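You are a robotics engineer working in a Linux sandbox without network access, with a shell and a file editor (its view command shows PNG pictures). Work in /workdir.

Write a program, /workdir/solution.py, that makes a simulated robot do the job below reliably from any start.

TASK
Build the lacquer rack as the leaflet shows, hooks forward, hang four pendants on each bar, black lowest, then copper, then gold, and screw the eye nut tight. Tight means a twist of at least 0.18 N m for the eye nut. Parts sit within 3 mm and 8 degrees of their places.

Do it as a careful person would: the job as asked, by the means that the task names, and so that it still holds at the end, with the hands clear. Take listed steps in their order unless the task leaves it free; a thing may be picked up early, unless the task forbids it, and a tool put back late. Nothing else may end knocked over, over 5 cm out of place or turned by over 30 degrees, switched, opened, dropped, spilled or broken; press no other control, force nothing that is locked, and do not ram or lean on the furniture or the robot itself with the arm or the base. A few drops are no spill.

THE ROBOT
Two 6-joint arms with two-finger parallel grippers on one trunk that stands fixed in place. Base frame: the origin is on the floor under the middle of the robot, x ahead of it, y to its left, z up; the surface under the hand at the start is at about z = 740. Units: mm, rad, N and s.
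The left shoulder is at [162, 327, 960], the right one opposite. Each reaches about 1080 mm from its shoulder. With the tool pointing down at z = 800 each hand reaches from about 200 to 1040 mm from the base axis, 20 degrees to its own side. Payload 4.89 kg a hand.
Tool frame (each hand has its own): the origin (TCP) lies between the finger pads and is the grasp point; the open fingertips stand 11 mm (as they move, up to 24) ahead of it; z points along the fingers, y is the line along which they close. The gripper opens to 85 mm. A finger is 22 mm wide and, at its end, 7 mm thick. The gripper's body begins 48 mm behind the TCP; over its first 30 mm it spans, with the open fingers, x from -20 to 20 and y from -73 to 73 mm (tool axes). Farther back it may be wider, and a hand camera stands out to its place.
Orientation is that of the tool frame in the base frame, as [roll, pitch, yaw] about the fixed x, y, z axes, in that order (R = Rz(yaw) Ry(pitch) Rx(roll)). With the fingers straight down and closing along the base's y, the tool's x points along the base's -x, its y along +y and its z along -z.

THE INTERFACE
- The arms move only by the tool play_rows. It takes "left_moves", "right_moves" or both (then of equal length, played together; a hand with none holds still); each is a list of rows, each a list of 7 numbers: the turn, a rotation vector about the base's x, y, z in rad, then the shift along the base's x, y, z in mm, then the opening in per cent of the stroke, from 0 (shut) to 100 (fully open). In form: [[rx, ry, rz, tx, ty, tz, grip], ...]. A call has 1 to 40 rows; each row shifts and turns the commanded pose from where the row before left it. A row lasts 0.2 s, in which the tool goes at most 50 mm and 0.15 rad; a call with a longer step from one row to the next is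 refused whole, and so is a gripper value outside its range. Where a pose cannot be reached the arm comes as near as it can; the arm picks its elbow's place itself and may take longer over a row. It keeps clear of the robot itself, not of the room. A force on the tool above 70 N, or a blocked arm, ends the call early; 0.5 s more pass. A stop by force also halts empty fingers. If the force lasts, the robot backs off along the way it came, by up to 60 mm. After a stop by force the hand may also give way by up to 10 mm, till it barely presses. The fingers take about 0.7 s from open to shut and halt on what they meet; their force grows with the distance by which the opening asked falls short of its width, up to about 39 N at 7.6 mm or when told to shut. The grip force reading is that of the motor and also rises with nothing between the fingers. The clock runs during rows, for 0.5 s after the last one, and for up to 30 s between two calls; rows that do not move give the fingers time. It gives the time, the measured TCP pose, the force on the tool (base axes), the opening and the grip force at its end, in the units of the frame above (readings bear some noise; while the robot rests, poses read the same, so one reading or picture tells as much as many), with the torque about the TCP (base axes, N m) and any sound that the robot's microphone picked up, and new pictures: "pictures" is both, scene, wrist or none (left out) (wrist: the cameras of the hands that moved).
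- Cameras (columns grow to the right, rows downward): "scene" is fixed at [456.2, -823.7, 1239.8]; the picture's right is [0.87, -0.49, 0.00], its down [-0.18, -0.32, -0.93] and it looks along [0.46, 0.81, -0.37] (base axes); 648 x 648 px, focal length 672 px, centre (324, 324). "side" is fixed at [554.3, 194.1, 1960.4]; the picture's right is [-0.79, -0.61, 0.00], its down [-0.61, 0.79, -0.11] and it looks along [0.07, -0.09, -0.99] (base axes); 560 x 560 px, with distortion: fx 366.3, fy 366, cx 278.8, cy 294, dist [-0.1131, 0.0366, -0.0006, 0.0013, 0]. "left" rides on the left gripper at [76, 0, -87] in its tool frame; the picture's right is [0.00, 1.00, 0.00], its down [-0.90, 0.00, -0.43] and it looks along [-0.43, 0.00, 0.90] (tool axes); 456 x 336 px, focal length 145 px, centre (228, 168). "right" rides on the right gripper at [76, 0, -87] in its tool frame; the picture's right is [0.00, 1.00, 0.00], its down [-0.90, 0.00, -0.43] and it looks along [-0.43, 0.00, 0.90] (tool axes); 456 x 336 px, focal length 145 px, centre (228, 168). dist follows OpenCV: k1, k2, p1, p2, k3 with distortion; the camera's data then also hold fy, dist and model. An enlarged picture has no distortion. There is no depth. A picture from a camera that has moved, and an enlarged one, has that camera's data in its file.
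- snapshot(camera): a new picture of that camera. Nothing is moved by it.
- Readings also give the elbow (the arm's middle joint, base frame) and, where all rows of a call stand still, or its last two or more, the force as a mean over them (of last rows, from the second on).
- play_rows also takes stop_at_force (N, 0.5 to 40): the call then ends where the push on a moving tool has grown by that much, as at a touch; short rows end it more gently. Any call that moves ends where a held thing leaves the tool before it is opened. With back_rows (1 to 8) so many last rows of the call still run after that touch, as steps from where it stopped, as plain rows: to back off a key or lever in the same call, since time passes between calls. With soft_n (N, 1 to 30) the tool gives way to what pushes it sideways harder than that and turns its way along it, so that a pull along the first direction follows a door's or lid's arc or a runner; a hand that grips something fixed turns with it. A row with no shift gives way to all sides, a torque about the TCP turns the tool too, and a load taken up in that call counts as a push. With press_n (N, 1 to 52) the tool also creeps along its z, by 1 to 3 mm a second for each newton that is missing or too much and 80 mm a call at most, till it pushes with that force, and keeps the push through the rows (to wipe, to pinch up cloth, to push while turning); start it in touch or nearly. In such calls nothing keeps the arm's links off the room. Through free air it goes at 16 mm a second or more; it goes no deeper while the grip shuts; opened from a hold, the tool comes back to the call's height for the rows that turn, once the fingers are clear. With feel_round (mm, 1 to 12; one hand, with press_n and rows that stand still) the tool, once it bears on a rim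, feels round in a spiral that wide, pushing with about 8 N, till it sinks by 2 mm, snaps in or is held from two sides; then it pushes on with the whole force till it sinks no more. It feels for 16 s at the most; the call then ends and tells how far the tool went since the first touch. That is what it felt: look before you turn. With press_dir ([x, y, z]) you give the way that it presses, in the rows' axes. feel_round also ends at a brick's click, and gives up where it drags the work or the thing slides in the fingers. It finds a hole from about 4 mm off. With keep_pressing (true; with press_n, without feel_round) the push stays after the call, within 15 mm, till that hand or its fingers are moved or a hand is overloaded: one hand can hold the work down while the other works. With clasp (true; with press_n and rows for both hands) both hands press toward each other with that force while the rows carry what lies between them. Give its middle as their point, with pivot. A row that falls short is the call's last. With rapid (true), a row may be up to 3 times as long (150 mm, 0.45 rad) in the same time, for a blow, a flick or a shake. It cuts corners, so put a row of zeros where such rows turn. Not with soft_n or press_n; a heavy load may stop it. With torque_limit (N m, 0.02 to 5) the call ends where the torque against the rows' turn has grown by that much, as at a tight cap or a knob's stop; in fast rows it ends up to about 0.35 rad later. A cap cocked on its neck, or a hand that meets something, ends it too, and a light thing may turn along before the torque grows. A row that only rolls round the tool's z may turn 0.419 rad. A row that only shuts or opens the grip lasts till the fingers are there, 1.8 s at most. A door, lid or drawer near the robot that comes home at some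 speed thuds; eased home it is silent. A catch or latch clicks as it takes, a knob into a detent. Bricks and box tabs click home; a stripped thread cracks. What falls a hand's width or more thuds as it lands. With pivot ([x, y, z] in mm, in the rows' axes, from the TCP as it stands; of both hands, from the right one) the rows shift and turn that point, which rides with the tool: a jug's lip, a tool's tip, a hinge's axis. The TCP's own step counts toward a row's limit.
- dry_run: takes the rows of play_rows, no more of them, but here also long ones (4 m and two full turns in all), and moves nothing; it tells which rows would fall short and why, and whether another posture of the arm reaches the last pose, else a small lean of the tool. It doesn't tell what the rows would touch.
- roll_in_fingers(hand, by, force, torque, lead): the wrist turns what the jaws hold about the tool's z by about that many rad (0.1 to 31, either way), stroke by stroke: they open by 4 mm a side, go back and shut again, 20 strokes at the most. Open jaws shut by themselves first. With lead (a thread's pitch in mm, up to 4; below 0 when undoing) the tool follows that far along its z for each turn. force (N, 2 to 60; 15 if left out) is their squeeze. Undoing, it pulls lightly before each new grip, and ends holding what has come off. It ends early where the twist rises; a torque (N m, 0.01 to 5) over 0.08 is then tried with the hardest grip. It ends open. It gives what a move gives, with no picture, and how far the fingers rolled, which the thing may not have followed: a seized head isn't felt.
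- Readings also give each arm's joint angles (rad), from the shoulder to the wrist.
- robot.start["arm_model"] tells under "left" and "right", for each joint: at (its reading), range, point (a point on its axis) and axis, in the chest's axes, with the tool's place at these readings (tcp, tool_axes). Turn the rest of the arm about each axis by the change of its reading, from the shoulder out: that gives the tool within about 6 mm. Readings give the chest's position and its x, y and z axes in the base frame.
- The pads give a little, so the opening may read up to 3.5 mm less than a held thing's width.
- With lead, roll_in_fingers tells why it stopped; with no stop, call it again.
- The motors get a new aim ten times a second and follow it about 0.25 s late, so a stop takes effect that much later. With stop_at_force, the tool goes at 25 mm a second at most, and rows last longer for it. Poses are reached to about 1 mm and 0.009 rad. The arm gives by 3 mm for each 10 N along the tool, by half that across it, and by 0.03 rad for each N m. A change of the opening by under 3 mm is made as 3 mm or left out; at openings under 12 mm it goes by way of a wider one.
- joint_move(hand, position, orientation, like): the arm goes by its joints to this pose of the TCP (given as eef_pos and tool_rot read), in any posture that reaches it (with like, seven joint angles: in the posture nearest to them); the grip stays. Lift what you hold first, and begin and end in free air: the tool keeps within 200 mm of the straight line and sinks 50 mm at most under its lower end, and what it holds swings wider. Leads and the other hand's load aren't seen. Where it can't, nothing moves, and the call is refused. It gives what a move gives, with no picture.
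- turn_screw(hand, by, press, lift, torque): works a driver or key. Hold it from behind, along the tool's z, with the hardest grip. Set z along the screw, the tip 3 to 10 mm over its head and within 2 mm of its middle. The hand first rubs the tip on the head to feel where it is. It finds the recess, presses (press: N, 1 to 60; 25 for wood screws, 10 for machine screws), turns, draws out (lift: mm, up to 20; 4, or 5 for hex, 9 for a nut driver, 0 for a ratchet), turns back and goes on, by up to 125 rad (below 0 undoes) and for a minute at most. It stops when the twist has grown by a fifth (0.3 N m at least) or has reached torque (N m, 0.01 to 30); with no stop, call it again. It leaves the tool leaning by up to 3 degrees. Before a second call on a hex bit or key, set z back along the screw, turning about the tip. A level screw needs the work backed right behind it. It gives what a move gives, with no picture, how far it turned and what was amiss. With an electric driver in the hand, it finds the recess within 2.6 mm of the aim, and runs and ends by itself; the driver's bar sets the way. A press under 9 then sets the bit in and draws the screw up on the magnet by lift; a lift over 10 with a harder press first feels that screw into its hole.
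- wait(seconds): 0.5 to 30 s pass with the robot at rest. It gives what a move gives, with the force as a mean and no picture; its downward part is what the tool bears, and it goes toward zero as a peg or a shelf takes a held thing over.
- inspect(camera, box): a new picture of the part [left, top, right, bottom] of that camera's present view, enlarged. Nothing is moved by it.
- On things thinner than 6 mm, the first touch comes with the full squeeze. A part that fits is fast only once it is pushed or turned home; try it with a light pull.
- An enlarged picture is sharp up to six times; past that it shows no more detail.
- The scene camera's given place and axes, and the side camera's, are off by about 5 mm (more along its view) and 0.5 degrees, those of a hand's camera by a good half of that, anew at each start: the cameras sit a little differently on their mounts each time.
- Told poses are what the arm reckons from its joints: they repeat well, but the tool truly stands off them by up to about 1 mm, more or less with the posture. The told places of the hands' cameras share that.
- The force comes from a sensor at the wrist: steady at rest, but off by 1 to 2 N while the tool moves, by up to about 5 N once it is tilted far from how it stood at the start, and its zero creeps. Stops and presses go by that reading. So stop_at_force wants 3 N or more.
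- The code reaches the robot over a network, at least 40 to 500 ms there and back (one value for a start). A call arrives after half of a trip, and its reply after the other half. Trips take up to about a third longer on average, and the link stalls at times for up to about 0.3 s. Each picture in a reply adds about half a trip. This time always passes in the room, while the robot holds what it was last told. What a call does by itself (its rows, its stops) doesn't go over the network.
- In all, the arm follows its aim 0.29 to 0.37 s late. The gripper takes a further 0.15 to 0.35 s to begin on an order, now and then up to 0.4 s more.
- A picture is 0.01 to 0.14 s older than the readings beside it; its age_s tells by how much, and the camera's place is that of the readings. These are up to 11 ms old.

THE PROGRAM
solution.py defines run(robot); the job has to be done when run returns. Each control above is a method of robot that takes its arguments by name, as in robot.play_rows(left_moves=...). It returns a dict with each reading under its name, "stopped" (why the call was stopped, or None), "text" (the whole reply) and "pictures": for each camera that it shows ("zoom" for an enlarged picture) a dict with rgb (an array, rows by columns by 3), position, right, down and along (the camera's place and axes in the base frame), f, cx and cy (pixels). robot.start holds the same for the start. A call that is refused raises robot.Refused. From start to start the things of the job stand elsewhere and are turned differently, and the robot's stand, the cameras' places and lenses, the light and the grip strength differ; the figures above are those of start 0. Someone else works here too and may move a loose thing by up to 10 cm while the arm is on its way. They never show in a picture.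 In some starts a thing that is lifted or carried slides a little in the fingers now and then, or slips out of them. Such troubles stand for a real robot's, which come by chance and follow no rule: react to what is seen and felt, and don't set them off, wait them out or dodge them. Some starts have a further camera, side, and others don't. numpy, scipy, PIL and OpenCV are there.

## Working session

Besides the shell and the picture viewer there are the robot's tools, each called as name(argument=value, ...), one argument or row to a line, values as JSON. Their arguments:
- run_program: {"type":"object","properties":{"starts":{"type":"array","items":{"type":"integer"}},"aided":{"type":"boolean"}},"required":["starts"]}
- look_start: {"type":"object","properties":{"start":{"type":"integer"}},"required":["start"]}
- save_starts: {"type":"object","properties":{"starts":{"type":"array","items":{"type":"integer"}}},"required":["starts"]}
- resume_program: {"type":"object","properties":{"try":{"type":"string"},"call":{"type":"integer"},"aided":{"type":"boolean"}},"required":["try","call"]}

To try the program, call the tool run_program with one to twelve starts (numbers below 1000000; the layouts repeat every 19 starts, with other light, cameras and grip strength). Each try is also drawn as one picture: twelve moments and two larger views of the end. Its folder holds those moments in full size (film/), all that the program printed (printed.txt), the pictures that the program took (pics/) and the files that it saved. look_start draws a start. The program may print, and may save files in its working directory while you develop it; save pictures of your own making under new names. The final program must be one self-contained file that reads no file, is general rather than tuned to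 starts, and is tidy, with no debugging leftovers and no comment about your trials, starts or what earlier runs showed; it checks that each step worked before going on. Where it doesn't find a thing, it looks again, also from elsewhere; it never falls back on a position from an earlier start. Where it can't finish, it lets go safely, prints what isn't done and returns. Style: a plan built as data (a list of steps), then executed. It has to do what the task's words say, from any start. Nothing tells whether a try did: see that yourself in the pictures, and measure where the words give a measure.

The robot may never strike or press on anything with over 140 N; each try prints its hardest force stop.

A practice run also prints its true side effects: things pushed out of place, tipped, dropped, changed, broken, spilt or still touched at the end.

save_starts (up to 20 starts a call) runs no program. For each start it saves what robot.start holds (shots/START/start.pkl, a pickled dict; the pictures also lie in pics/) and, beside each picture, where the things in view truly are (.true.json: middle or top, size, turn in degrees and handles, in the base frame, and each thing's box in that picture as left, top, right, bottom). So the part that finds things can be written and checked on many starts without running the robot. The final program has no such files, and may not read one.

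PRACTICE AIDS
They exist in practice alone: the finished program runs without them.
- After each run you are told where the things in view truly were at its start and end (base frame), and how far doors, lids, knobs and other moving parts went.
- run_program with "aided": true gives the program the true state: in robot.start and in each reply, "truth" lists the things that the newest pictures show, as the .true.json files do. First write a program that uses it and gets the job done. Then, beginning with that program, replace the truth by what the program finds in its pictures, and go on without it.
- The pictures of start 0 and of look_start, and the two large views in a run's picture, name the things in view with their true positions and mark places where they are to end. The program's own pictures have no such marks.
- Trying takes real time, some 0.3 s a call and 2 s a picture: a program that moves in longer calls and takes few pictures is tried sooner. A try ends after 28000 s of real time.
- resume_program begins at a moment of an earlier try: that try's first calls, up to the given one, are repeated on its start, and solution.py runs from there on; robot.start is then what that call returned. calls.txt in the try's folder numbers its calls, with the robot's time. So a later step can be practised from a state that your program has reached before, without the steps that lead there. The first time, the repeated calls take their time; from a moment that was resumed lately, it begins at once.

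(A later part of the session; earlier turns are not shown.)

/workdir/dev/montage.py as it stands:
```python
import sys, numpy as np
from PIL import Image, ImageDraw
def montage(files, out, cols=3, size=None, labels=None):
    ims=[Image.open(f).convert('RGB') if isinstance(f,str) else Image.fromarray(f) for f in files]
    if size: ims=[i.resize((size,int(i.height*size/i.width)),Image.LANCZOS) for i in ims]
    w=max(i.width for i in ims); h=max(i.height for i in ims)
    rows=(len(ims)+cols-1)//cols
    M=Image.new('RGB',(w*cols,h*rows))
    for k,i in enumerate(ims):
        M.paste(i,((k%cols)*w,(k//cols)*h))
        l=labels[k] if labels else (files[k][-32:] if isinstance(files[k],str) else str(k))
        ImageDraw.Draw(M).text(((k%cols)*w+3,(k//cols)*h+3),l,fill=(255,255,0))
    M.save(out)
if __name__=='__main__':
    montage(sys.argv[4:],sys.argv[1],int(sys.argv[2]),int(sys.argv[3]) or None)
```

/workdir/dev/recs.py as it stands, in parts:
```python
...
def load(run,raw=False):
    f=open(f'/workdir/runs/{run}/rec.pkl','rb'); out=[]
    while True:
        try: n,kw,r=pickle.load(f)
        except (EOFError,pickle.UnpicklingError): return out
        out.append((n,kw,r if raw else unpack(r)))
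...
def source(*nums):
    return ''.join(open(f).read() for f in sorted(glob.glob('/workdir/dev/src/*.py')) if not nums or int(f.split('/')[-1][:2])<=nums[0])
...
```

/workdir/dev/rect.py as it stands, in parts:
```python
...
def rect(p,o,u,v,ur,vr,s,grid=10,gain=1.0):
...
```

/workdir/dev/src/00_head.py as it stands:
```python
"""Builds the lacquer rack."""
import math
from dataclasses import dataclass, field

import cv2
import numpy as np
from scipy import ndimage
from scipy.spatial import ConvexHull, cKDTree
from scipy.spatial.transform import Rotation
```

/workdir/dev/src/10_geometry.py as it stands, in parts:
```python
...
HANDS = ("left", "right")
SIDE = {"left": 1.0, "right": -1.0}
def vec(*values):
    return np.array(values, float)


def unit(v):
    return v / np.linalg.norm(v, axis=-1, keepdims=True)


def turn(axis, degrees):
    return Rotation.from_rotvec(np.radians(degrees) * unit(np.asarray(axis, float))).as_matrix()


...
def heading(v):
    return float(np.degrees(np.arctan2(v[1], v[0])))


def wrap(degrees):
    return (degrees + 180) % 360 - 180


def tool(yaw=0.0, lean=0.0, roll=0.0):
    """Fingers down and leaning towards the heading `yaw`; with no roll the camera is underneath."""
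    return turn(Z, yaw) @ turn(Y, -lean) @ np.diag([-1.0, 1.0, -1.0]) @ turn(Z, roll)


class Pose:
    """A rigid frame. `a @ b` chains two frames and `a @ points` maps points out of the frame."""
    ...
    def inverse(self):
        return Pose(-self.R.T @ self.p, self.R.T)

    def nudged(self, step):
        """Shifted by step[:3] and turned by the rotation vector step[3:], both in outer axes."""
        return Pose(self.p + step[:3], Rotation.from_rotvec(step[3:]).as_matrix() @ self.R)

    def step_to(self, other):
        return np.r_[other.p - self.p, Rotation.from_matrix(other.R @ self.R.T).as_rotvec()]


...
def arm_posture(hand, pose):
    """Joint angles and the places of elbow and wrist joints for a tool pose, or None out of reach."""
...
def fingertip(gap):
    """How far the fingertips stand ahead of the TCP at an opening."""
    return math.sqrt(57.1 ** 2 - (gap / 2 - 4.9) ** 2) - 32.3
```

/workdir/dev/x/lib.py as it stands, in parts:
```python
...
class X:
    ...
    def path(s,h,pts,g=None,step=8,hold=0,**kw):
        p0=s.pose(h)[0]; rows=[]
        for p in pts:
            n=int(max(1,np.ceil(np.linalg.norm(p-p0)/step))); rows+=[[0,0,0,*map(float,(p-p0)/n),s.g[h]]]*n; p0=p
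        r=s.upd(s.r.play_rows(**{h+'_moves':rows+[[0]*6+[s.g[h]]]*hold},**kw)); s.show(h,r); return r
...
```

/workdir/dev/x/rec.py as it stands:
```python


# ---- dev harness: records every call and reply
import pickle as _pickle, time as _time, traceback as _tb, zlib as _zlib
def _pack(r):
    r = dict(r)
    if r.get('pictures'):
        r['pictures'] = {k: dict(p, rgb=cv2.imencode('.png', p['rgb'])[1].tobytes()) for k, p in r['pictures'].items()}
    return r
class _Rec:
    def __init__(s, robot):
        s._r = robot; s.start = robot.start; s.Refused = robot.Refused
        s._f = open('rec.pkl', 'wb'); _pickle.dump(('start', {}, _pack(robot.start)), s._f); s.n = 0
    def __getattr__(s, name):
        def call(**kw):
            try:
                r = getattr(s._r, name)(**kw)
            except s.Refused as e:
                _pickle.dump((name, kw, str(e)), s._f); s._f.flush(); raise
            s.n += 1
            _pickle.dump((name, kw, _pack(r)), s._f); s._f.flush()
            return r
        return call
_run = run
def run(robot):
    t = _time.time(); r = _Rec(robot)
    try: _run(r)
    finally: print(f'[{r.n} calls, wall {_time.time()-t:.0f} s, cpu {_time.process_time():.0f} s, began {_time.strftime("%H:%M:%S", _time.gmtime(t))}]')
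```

View /workdir/dev/v/m1.png

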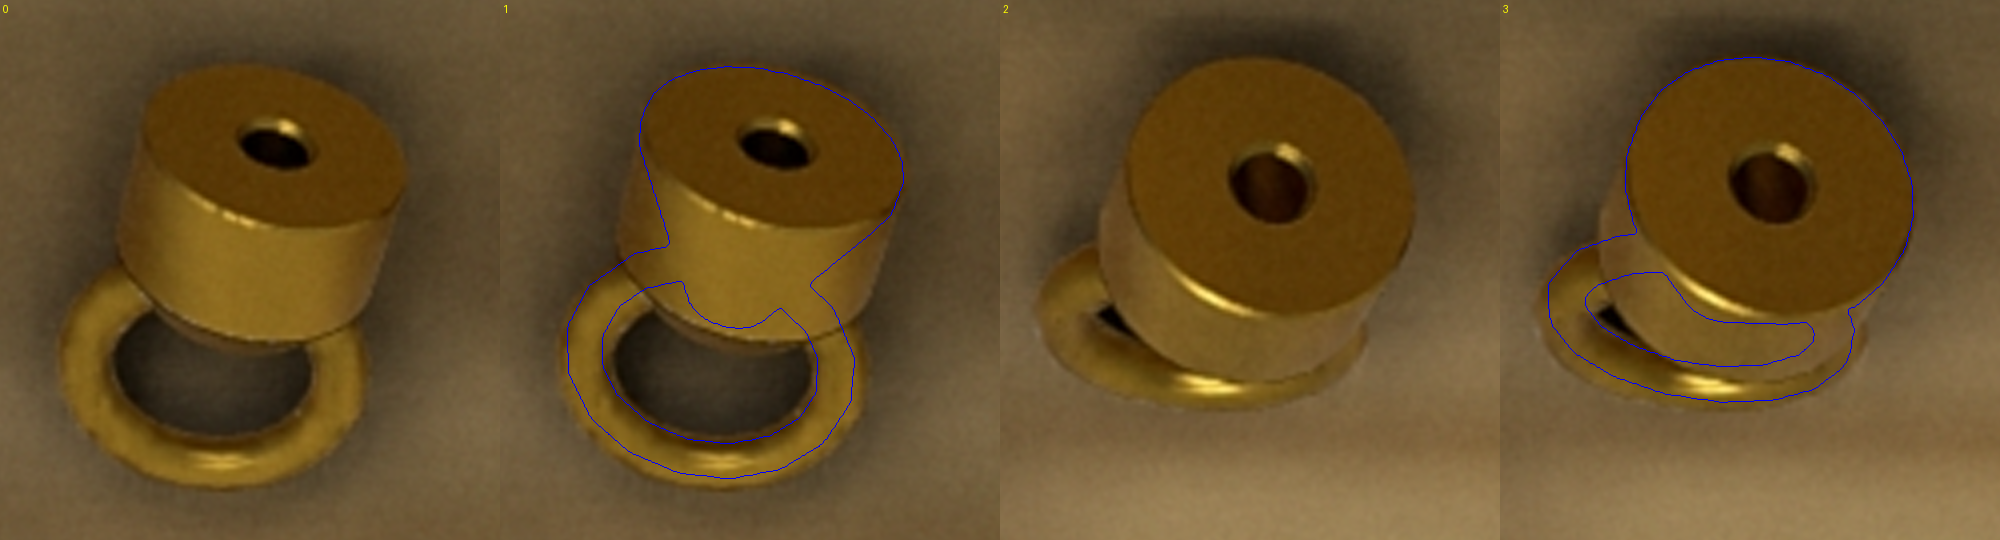

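```bash
cd /workdir; cat > /tmp/a.py <<'E'
import sys; sys.path.insert(0,'dev')
import recs,rect
exec(recs.source())
L=rect.load('008_start5'); q=rect.qof(5,'right'); V=[rect.fix(L[i],q) for i in(17,18)]
def pose(x): return Pose(x[:3],turn(Z,x[3])@turn(Y,90+x[4])@turn(Z,x[5]))
C=[dict(base=[(143,127),(240,65),(405,180),(320,226),(190,195),(350,100)],hole=[(277,147)],rim=[(117,240),(170,305),(290,343),(365,300)],ring=[(59,372),(130,467),(225,489),(330,450),(367,370),(110,360),(225,438),(315,370)]),
dict(base=[(126,175),(255,57),(416,200),(290,316),(175,275),(375,110)],hole=[(272,183)],rim=[(98,225),(160,345),(260,381),(355,325)],ring=[(34,305),(110,380),(235,408),(366,340)])]
a=np.linspace(0,2*np.pi,2000)
def res(x):
    P=pose(x); r,h,R,w,c=x[6:]; out=[]
    for v,cl in zip(V,C):
        for k,pts in cl.items():
            for uv in pts:
                uv=(np.array(uv)+[700,480]+.5)/4; d=unit(np.r_[(uv-[v['cx'],v['cy']])/v['f'],1]@np.array([v['right'],v['down'],v['along']]))
                o=P.inverse()@v['position']; d=P.R.T@d
                if k=='ring':
                    Q=np.c_[0*a,R*np.cos(a),c+R*np.sin(a)]-o; out.append(np.linalg.norm(np.cross(Q,d),axis=1).min()-w)
                else:
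                    z=h if k=='rim' else 0; p=o+d*(z-o[2])/d[2]
                    out+=list(p[:2]) if k=='hole' else [np.hypot(*p[:2])-r]
    Q=P@np.c_[0*a,R*np.cos(a),c+R*np.sin(a)]
    out+=[Q[:,2].min()-w-740,(P@np.c_[r*np.cos(a),r*np.sin(a),0*a+h])[:,2].min()-740]
    return out
from scipy.optimize import least_squares
r=least_squares(res,[815,-253.5,757,-13,20,0,13,15,12.5,2.5,31.],diff_step=1e-4,x_scale=1); print(r.x.round(2),np.std(r.fun),r.fun[-2:])
E
python3 /tmp/a.py
```

```text
[ 815.25 -253.29  756.2   -12.64   18.63    2.98   12.78   13.31   13.48
    2.68   28.77] 0.2528673084525994 [-0.02641513 -0.16284328]
```

```bash
cd /workdir; cat > /tmp/a.py <<'E'
import sys; sys.path.insert(0,'dev')
import recs
exec(recs.source())
np.set_printoptions(precision=2,suppress=True,linewidth=200)
P=lambda r,h:Pose(r[h+'_eef_pos'],Rotation.from_euler('xyz',r[h+'_tool_rot']).as_matrix())
for s in range(2):
  L=recs.load(f'009_start{s}',raw=True)
  for h in HANDS:
    c=m=P(L[0][2],h)
    for n,kw,r in L:
        if n!='play_rows': continue
        for row in kw[h+'_moves']: c=c.nudged(np.r_[row[3:6],row[:3]]); m=m.nudged(np.r_[row[3:6],row[:3]])
        k=[1,1,1,1e3,1e3,1e3]
        print(h[0],'persist',c.step_to(P(r,h))*k,' from measured',m.step_to(P(r,h))*k); m=P(r,h)
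print(L[1][2]['text'])
E
python3 /tmp/a.py
```

```text
l persist [ 0.2  -0.1   0.1   3.59  2.   -1.6 ]  from measured [ 0.2  -0.1   0.1   3.59  2.   -1.6 ]
l persist [-0.1  -0.1   0.    3.19  3.99 -3.19]  from measured [-0.3   0.   -0.1  -0.41  2.   -1.59]
l persist [ 0.1   0.    0.2  -2.41  1.98  4.39]  from measured [ 0.2   0.1   0.2  -5.59 -2.02  7.59]
l persist [-0.2   0.4  -0.1  -0.78  3.97  2.82]  from measured [-0.3   0.4  -0.3   1.59  2.   -1.59]
l persist [ 0.6   0.7   0.1   1.39 -2.96  4.62]  from measured [ 0.8   0.3   0.2  -0.62 -0.42  0.89]
l persist [ 0.4   0.1   0.7  -0.64  1.87  1.83]  from measured [-0.2  -0.6   0.6  -1.23  5.09 -2.79]
r persist [-0.    0.3  -0.    1.59 -0.   -1.59]  from measured [-0.    0.3  -0.    1.59 -0.   -1.59]
r persist [ 0.  -0.1 -0.7 -0.   2.  -1. ]  from measured [ 0.   -0.4  -0.7  -1.59  2.    0.59]
r persist [ 0.1   0.1  -0.    0.59  2.   -0.4 ]  from measured [0.1  0.2  0.7  0.59 0.   0.59]
r persist [-0.4   0.1  -0.7   2.19  2.    0.19]  from measured [-0.5  -0.   -0.7   1.59  0.    0.59]
r persist [ 0.4  -0.   -0.4   1.93 -0.24  3.05]  from measured [ 0.8  -0.1   0.3   4.78 -0.11  3.89]
r persist [-0.3   1.1  -0.    0.82 -3.54 -0.63]  from measured [-0.7   1.1   0.4  -1.1  -3.82 -3.69]
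l persist [-0.2  -0.1   0.6   0.41 -0.   -0.59]  from measured [-0.2  -0.1   0.6   0.41 -0.   -0.59]
l persist [-0.1  -0.6  -0.1   2.   -0.   -1.19]  from measured [ 0.1  -0.5  -0.7   1.59 -0.   -0.59]
l persist [ 0.2  -0.2  -0.5   2.41  2.   -1.78]  from measured [ 0.3   0.4  -0.4   0.41  2.   -0.59]
l persist [ 0.6  -0.    0.2   0.82  2.   -2.37]  from measured [ 0.4   0.2   0.7  -1.59  0.   -0.59]
l persist [-0.4   0.1  -0.3  -1.08  2.53 -0.59]  from measured [-1.    0.1  -0.5  -2.51  4.59  1.41]
l persist [-0.8  -0.4  -0.6   3.34 -2.    3.64]  from measured [-0.4  -0.5  -0.3   3.73 -4.73  4.22]
r persist [ 0.1   0.4  -0.2  -0.41 -0.    0.59]  from measured [ 0.1   0.4  -0.2  -0.41 -0.    0.59]
r persist [-0.2   0.8  -0.3  -2.   -0.    1.19]  from measured [-0.3   0.4  -0.1  -1.59 -0.    0.59]
r persist [ 0.4  -0.3  -0.1  -2.41  2.    1.78]  from measured [ 0.6  -1.1   0.2  -0.41  2.    0.59]
r persist [-0.5   0.3  -0.4  -0.82  2.    2.37]  from measured [-0.9   0.6  -0.3   1.59  0.    0.59]
r persist [-0.4   0.6   0.3   0.52 -0.99 -1.89]  from measured [ 0.1   0.3   0.7   1.95  1.06 -3.89]
r persist [-0.8   0.6   0.3  -5.46  0.17 -0.42]  from measured [-0.4   0.    0.   -6.22  1.    1.47]
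time: 2.8
left_eef_pos: [419.8, 399.9, 1050.6]
left_tool_rot: [-3.142, 0.0, 3.141]
left_contact_force: [0.2, -0.9, -0.9]
left_ft_torque: [0.13, 0.03, -0.01]
left_finger_gap: 85.3
left_gripper_force: 0.0
left_joint angles: [-0.326, -0.367, 0.0, 2.101, 1.735, 1.571, -0.326]
left_elbow: [-82.0, 364.9, 1357.0]
right_eef_pos: [420.1, -399.6, 1049.8]
right_tool_rot: [3.142, 0.0, -3.141]
right_contact_force: [0.7, -0.4, 0.0]
right_ft_torque: [0.09, 0.09, -0.01]
right_finger_gap: 85.3
right_gripper_force: 0.0
right_joint angles: [-0.325, -0.365, 0.0, 2.103, 1.738, 1.571, -0.325]
right_elbow: [-82.0, -365.0, 1356.9]
left joints allow a turn about the tool's z of: [2.618, -3.316]
right joints allow a turn about the tool's z of: [3.316, -2.618]
chest position: [0.2, -0.1, 960.0]
chest axes: [[1.0, 0.0, 0.0], [0.0, 1.0, 0.0], [0.0, 0.0, 1.0]]
```

```bash
cd /workdir; cat > dev/x/lib2.py <<'E'

def lean_and_roll(hand, pose):
    along = pose.R[:, 2]
    axis = np.cross(-Z, along); size = np.linalg.norm(axis)
    lean = axis / size * math.atan2(size, -along[2]) if size > 1e-9 else np.zeros(3)
    across = Rotation.from_rotvec(-lean).apply(pose.R[:, 0])
    yaw = heading(-across)
    post = arm_posture(hand, pose)
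    if post is None: print('unreachable', hand, pose.p.round(), along.round(2)); return np.r_[pose.p, lean, yaw]
    near = -SIDE[hand] * np.degrees(post[0][0] - post[0][5])
    return np.r_[pose.p, lean, near + wrap(yaw - near)]
def between(hand, a, b, step=45):
    u, v = lean_and_roll(hand, a), lean_and_roll(hand, b); d = v - u
    n = int(max(np.linalg.norm(d[:3]) / step, np.hypot(np.linalg.norm(d[3:6]), np.radians(d[6])) / .125)) + 1
    return [Pose(w[:3], Rotation.from_rotvec(w[3:6]).as_matrix() @ tool(w[6])) for w in u + d * np.arange(1, n + 1)[:, None] / n]
class A:
    def __init__(s, robot):
        s.r = robot; s.last = dict(robot.start); s.g = {h: min(100, s.last[h + '_finger_gap'] / .85) for h in HANDS}
    def call(s, name, **kw):
        r = getattr(s.r, name)(**kw); s.last.update(r); return r
    def pose(s, h): return Pose(s.last[h + '_eef_pos'], Rotation.from_euler('xyz', s.last[h + '_tool_rot']).as_matrix())
    def go(s, h, *path, g=None, step=45, hold=0, **kw):
        if g is not None: s.g[h] = g
        cur = s.pose(h); rows = []
        for k, p in enumerate(path):
            if not isinstance(p, Pose): p = cur + vec(*p)
            for q in between(h, cur, p, step):
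                d = cur.step_to(q); rows.append([*d[3:], *d[:3], s.g[h]]); cur = q
            if k < len(path) - 1 and step > 20: rows.append([0] * 6 + [s.g[h]])
        rows += [[0] * 6 + [s.g[h]]] * hold
        for i in range(0, len(rows), 40):
            r = s.call('play_rows', **{h + '_moves': [[float(v) for v in x] for x in rows[i:i + 40]]}, **kw)
            if r['stopped']: s.tell(h, 'STOP ' + r['stopped'][:60]); break
        return r
    def grip(s, h, g): return s.go(h, g=g, hold=1)
    def tell(s, h, tag=''):
        L = s.last; print(tag, f"#{s.r.n} t={L['time']:.0f} p={L[h+'_eef_pos']} F={L[h+'_contact_force']} T={L[h+'_ft_torque']} gap={L[h+'_finger_gap']}".replace(', ', ','))
    def extra(s): print('   ', [l for l in s.last['text'].split('\n') if l and not l.startswith(('left_', 'right_', 'chest', 'time', 'left j', 'right j'))])
    def zoom(s, cam, P, k):
        if cam in HANDS:
            T = s.pose(cam); c = dict(position=T @ [76, 0, -87], right=T.R @ [0, 1, 0], down=T.R @ [-.904, 0, -.428], along=T.R @ [-.428, 0, .904], f=145.2, cx=228, cy=168); W, H = 456, 336
        else:
            if not hasattr(s, 'sc'): s.sc = s.r.snapshot(camera=cam)['pictures'][cam]
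            c = s.sc; H, W = c['rgb'].shape[:2]
        d = np.array(P, float) - c['position']; z = d @ c['along']
        u, v = c['cx'] + c['f'] * (d @ c['right']) / z, c['cy'] + c['f'] * (d @ c['down']) / z
        w, h = W / k, H / k; l = min(max(u - w / 2, 0), W - w); t = min(max(v - h / 2, 0), H - h)
        return s.r.inspect(camera=cam, box=[round(l), round(t), round(l + w), round(t + h)])['pictures']['zoom']
def at(point, R, intool): return Pose(vec(*point) - R @ vec(*intool), R)
E
cat > dev/x/e5.py <<'E'
def run(robot):
    x=A(robot); post=vec(545.8,29.3,0)
    def sleeve(h,xy,yaw,base):
        R=tool(yaw,40); G=at((*xy,776),R,(0,0,14))
        x.go(h,G+[0,0,260],g=55); x.go(h,G+[0,0,100],hold=1); x.zoom(h,(*xy,770),3); x.go(h,G+[0,0,10]); x.go(h,G,hold=1); x.grip(h,0); x.tell(h,'sleeve')
        T=at(post+[0,0,978+36+5],tool(0,40),(0,0,14)); x.go(h,(0,0,270),T+[0,0,20]); x.go(h,T,hold=1); x.zoom(h,post+[0,0,990],3)
        x.go(h,(0,0,base-983-3),stop_at_force=15); x.tell(h,f'down {T.p[2]+base-983:.1f}'); x.grip(h,55); x.go(h,-60*T.R[:,2],(-20,SIDE[h]*150,80))
    def bar(h,hub,yaw,base):
        R=tool(yaw,40); G=at((*hub,754.5),R,(0,0,18))
        x.go(h,G+[0,0,250],g=45); x.go(h,G+[0,0,90],hold=1); x.zoom(h,(*hub,750),2); x.go(h,G+[0,0,10]); x.go(h,G,hold=1); x.grip(h,0); x.tell(h,'bar')
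        T=at(post+[0,0,982+14.5],tool(-90*SIDE[h],40),(0,0,18)); x.go(h,(0,0,270),T+[0,0,20]); x.go(h,T,hold=1); x.zoom(h,post+[0,0,985],4); x.zoom('scene',post+[0,0,985],6)
        x.go(h,(0,0,base-982-3),stop_at_force=15); x.tell(h,f'down {T.p[2]+base-982:.1f}'); x.grip(h,45); x.go(h,-60*T.R[:,2],(0,SIDE[h]*150,80))
    x.go('right',Pose((480,-330,1050),tool()))
    sleeve('left',(760,154),-15,826)
    x.go('left',Pose((480,330,1050),tool()))
    bar('right',(872.5,30),90,880)
    x.go('right',Pose((480,-330,1050),tool()))
    sleeve('left',(794,331),-5,896)
    x.go('left',Pose((480,330,1050),tool()))
    h='right'; R=tool(0,35); G=at((935.5-18,30-38,749.5),R,(0,0,fingertip(5)))
    x.go(h,Pose((700,-250,1050),tool()),G+[0,0,150],g=25); x.go(h,G+[0,0,60],hold=1); x.zoom(h,(935,0,745),3); x.go(h,G+[0,0,8]); x.go(h,G,stop_at_force=5); x.tell(h,'hook'); x.grip(h,0); x.tell(h,'hook held'); G=x.pose(h); x.zoom(h,(935,0,745),3)
    x.go(h,(0,0,30),(-180,0,0),hold=1); x.zoom(h,x.pose(h).p+[25,0,-15],2); x.go(h,G+[-180,0,.5],step=10,hold=1); x.tell(h,'put'); x.grip(h,25); x.go(h,(-30,0,80),pictures='scene')
    b=[t for t in x.last['truth'] if t['name']=='hook bar' and t['centre'][2]<760][0]; print(b)
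    bar(h,(b['centre'][0]+11.5,b['centre'][1]),90,950)
    x.go(h,Pose((560,-250,1000),tool()),g=60,pictures='scene'); x.tell(h,'STACKED')
    print([(t['name'][:5],t['centre'],t['yaw'],t['tilt']) for t in x.last['truth'] if t['centre'][0]<600])
    N=Pose((815.25,-253.3,756.2),turn(Z,-12.6)@turn(Y,108.6)); c=N@[0,0,5]
    G=at(c,tool(-12.6),(0,0,fingertip(26)-9))
    x.go(h,G+[0,0,100]); x.go(h,G+[0,0,10]); x.go(h,G,hold=1); x.grip(h,0); x.tell(h,'nut'); x.zoom(h,c,3); inh=x.pose(h).inverse()@N
    N=Pose((540,-270,756.5),turn(Z,90)@turn(Y,108.6)); T=N@inh.inverse()
    x.go(h,(0,0,100),T+[0,0,100],T+[0,0,10]); x.go(h,T,hold=1); x.grip(h,60); x.go(h,(0,0,60),hold=1); x.zoom(h,N.p,4); x.tell(h,'NUT MOVED')
    c=N@[0,0,5]; G=at(c,tool(-90,43),(0,0,fingertip(26)-4))
    x.go(h,(0,0,60),G+[0,0,100]); x.go(h,G+[0,0,10]); x.go(h,G,hold=1); x.zoom(h,c,3); x.grip(h,0); x.tell(h,'nut'); x.zoom(h,c,3); inh=x.pose(h).inverse()@N
    T=at(c+[0,0,-4],tool(-90,-43),(0,0,fingertip(26)-4))
    x.go(h,(0,0,60),T+[0,0,60],T+[0,0,12]); x.go(h,(0,0,-14),stop_at_force=4); x.go(h,(0,0,1.5)); x.zoom('scene',c,6); x.zoom(h,c,3); x.grip(h,60); x.go(h,-60*T.R[:,2],hold=1); x.zoom(h,c,4)
    x.go(h,(0,0,40),Pose(c+[0,0,90],tool(0)),hold=1); x.zoom(h,c,4); x.tell(h,'NUT UP')
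E
cat dev/src/00_head.py dev/src/10_geometry.py dev/x/lib2.py dev/x/e5.py dev/x/rec.py > solution.py
cat > dev/dry.py <<'E'
"""kinematic dry run of solution.py: python3 dev/dry.py START"""
import sys,pickle,os; os.chdir('/tmp')
exec(open('/workdir/solution.py').read())
class Fake:
    class Refused(Exception): pass
    def __init__(s,n):
        s.start=pickle.load(open(f'/workdir/shots/{n}/start.pkl','rb')); s.s=dict(s.start,pictures={},truth=[dict(name='hook bar',centre=[744,30,748],yaw=-90,tilt=0)])
    def play_rows(s,**kw):
        for h in HANDS:
            P=Pose(s.s[h+'_eef_pos'],Rotation.from_euler('xyz',s.s[h+'_tool_rot']).as_matrix())
            for r in kw.get(h+'_moves',[]):
                assert np.linalg.norm(r[3:6])<=50 and (np.linalg.norm(r[:3])<=.15 or np.linalg.norm(np.cross(r[:3],P.R[:,2]))<.01),r
                P=P.nudged(np.r_[r[3:6],r[:3]]); s.s['time']+=.2
                if arm_posture(h,P) is None: print('NO IK',h,P.p.round(),P.R[:,2].round(2))
            s.s[h+'_eef_pos']=P.p.round(1).tolist(); s.s[h+'_tool_rot']=Rotation.from_matrix(P.R).as_euler('xyz').tolist()
        s.s['time']+=1; return dict(s.s)
    def inspect(s,camera,box): return dict(pictures=dict(zoom=s.start['pictures'][camera]))
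    def snapshot(s,camera): return dict(pictures={camera:s.start['pictures'][camera]})
    def __getattr__(s,n): return lambda **kw: dict(s.s)
run(Fake(int(sys.argv[1])))
E
python3 dev/dry.py 5 | cut -c1-150
```

```text
sleeve #7 t=10 p=[751.3,156.3,786.7] F=[0.0,0.0,0.0] T=[0.0,0.0,0.0] gap=85.0
down 872.7 #11 t=17 p=[536.8,29.3,869.7] F=[0.0,0.0,0.0] T=[0.0,0.0,0.0] gap=85.0
bar #20 t=32 p=[872.5,18.4,768.3] F=[0.0,0.0,0.0] T=[0.0,0.0,0.0] gap=85.0
down 908.3 #26 t=40 p=[545.8,17.7,905.3] F=[0.0,0.0,0.0] T=[0.0,0.0,0.0] gap=85.0
sleeve #35 t=55 p=[785.0,331.8,786.7] F=[0.0,0.0,0.0] T=[0.0,0.0,0.0] gap=85.0
down 942.7 #39 t=63 p=[536.8,29.3,939.7] F=[0.0,0.0,0.0] T=[0.0,0.0,0.0] gap=85.0
hook #47 t=77 p=[903.3,-8.0,769.8] F=[0.0,0.0,0.0] T=[0.0,0.0,0.0] gap=85.0
hook held #48 t=78 p=[903.3,-8.0,769.8] F=[0.0,0.0,0.0] T=[0.0,0.0,0.0] gap=85.0
put #52 t=83 p=[723.3,-8.0,770.3] F=[0.0,0.0,0.0] T=[0.0,0.0,0.0] gap=85.0
{'name': 'hook bar', 'centre': [744, 30, 748], 'yaw': -90, 'tilt': 0}
bar #60 t=95 p=[755.5,18.4,768.3] F=[0.0,0.0,0.0] T=[0.0,0.0,0.0] gap=85.0
down 978.3 #65 t=101 p=[545.8,17.7,975.3] F=[0.0,0.0,0.0] T=[0.0,0.0,0.0] gap=85.0
STACKED #68 t=109 p=[560.0,-250.0,1000.0] F=[0.0,0.0,0.0] T=[0.0,0.0,0.0] gap=85.0
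[]
nut #72 t=115 p=[819.9,-254.3,769.8] F=[0.0,0.0,0.0] T=[0.0,0.0,0.0] gap=85.0
NUT MOVED #78 t=125 p=[540.0,-265.2,830.1] F=[0.0,0.0,0.0] T=[0.0,0.0,0.0] gap=85.0
nut #83 t=136 p=[540.0,-251.5,769.7] F=[0.0,0.0,0.0] T=[0.0,0.0,0.0] gap=85.0
NUT UP #94 t=150 p=[540.0,-265.3,844.9] F=[0.0,0.0,0.0] T=[0.0,0.0,0.0] gap=85.0
[94 calls, wall 0 s, cpu 1 s, began 12:48:09]
```

resume_program(
  try="runs/005_start5",
  call=79,
  aided=true,
)

```text
start 5: the program ran to its end; ended at 359 s after 94 calls; force stops 0; side effects: none; picture: runs/010_start5/film.png
truly, at the start (base frame, mm): rack foot middle [755.0, 30.0, 859.0], turned -90.0 degrees; spacer sleeve middle [760.0, 154.0, 767.0], turned -113.0 degrees; hook bar middle [563.0, 74.0, 748.0], turned -54.0 degrees; black fan pendant middle [655.0, 235.0, 770.0], turned -90.0 degrees; black fan pendant middle [691.0, -175.0, 770.0], turned -90.0 degrees; black fan pendant middle [763.0, 235.0, 770.0], turned -90.0 degrees; black fan pendant middle [799.0, -175.0, 770.0], turned -90.0 degrees; spacer sleeve middle [794.0, 331.0, 767.0], turned -136.0 degrees; hook bar middle [861.0, 30.0, 748.0], turned -90.0 degrees; copper fan pendant middle [655.0, -175.0, 770.0], turned -90.0 degrees; copper fan pendant middle [727.0, 235.0, 770.0], turned -90.0 degrees; copper fan pendant middle [763.0, -175.0, 770.0], turned -90.0 degrees; copper fan pendant middle [835.0, 235.0, 770.0], turned -90.0 degrees; spacer sleeve middle [699.0, -103.0, 767.0], turned 139.0 degrees; hook bar middle [924.0, 30.0, 748.0], turned -90.0 degrees; gold fan pendant middle [691.0, 235.0, 770.0], turned -90.0 degrees
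truly, at the end (base frame, mm): rack foot middle [505.0, 9.0, 859.0], turned -115.0 degrees; spacer sleeve middle [527.0, -2.0, 853.0], turned -121.0 degrees; hook bar middle [517.0, 4.0, 818.0], turned -116.0 degrees; black fan pendant middle [655.0, 235.0, 770.0], turned -90.0 degrees; black fan pendant middle [691.0, -175.0, 770.0], turned -90.0 degrees; black fan pendant middle [763.0, 235.0, 770.0], turned -90.0 degrees; black fan pendant middle [799.0, -175.0, 770.0], turned -90.0 degrees; spacer sleeve middle [526.0, -1.0, 923.0], turned -146.0 degrees; hook bar middle [517.0, 4.0, 888.0], turned -116.0 degrees; copper fan pendant middle [655.0, -175.0, 770.0], turned -90.0 degrees; copper fan pendant middle [727.0, 235.0, 770.0], turned -90.0 degrees; copper fan pendant middle [763.0, -175.0, 770.0], turned -90.0 degrees; copper fan pendant middle [835.0, 235.0, 770.0], turned -90.0 degrees; spacer sleeve middle [527.0, -2.0, 783.0], turned 100.0 degrees; hook bar middle [614.0, 110.0, 748.0], turned -61.0 degrees; gold fan pendant middle [691.0, 235.0, 770.0], turned -90.0 degrees
sleeve #7 t=164 p=[751.0,156.1,786.6] F=[-0.6,-0.2,0.5] T=[0.01,-0.06,0.04] gap=25.7
down 872.7 #11 t=178 p=[537.2,29.0,872.4] F=[-0.5,-0.9,5.7] T=[0.1,0.06,0.11] gap=25.7
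bar #20 t=199 p=[872.9,18.6,767.8] F=[1.0,-1.1,-1.6] T=[0.26,0.04,0.1] gap=21.8
down 908.3 #26 t=213 p=[546.2,18.1,907.9] F=[-0.9,-1.4,1.9] T=[0.26,-0.01,0.02] gap=21.8
sleeve #35 t=233 p=[785.5,332.1,786.2] F=[0.2,-0.5,0.4] T=[0.03,0.02,0.06] gap=25.7
down 942.7 #39 t=245 p=[537.1,28.7,942.3] F=[-0.2,0.4,5.9] T=[-0.01,0.09,0.01] gap=25.7
hook #47 t=262 p=[903.5,-7.5,769.9] F=[-1.2,-0.2,-0.5] T=[0.02,-0.19,0.03] gap=21.4
hook held #48 t=264 p=[903.4,-7.5,769.7] F=[-1.0,0.0,-0.5] T=[0.04,-0.16,0.04] gap=4.7
STOP stopped in row 8 (right hand): the arm was blocked (forearm  #50 t=267 p=[757.5,-6.4,813.5] F=[-1.4,-0.4,-1.0] T=[-0.01,-0.13,0.02] gap=5.1
STOP stopped in row 5 (right hand): the arm was blocked (forearm  #52 t=270 p=[757.4,-11.2,822.4] F=[-1.1,0.1,-2.5] T=[-0.1,-0.22,-0.01] gap=5.1
put #52 t=270 p=[757.4,-11.2,822.4] F=[-1.1,0.1,-2.5] T=[-0.1,-0.22,-0.01] gap=5.1
{'name': 'hook bar', 'centre': [738.0, 23.0, 748.0], 'size': [245.0, 45.0, 16.0], 'yaw': -89.0, 'tilt': 0, 'foot_top_z': [740.0, 756.0]}
bar #60 t=286 p=[748.7,11.2,768.3] F=[0.5,-1.4,-1.5] T=[0.36,-0.02,0.03] gap=21.8
down 978.3 #65 t=296 p=[546.3,18.7,977.4] F=[0.7,0.2,2.2] T=[0.36,0.12,-0.01] gap=21.8
STACKED #68 t=305 p=[560.5,-250.0,998.6] F=[-0.3,-1.3,0.0] T=[0.19,-0.07,-0.02] gap=51.5
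[('rack ', [505.0, 9.0, 859.0], -115.0, 0), ('space', [527.0, -2.0, 853.0], -121.0, 0), ('hook ', [517.0, 4.0, 818.0], -116.0, 0), ('space', [526.0, -1.0, 923.0], -146.0, 0), ('hook ', [517.0, 4.0, 888.0], -116.0, 0), ('space', [527.0, -2.0, 783.0], 100.0, 0)]
nut #72 t=313 p=[819.6,-254.3,769.4] F=[-0.5,-0.2,0.1] T=[0.03,-0.09,-0.04] gap=25.7
NUT MOVED #78 t=325 p=[539.9,-265.4,829.8] F=[0.0,-0.7,-0.8] T=[0.13,-0.03,-0.04] gap=50.7
nut #83 t=339 p=[539.9,-251.7,769.8] F=[0.3,0.1,2.2] T=[0.2,-0.01,-0.04] gap=25.4
NUT UP #94 t=358 p=[540.0,-264.7,845.9] F=[-0.5,-1.0,0.1] T=[0.16,-0.09,-0.05] gap=51.1
[94 calls, wall 377 s, cpu 1 s, began 12:49:05]
```

```bash
cd /workdir; python3 dev/recs.py 010_start5 "Z" 5 400; python3 - <<'E'
import sys; sys.path.insert(0,'dev')
import recs
L=recs.load('010_start5',raw=True); print(L[50][2]['stopped']); print(L[49][2]['text'])
E
```

```text
stopped in row 8 (right hand): the arm was blocked (forearm on something outside); the commanded pose is now the measured one
3.00 times; it has an f, cx and cy of its own
```

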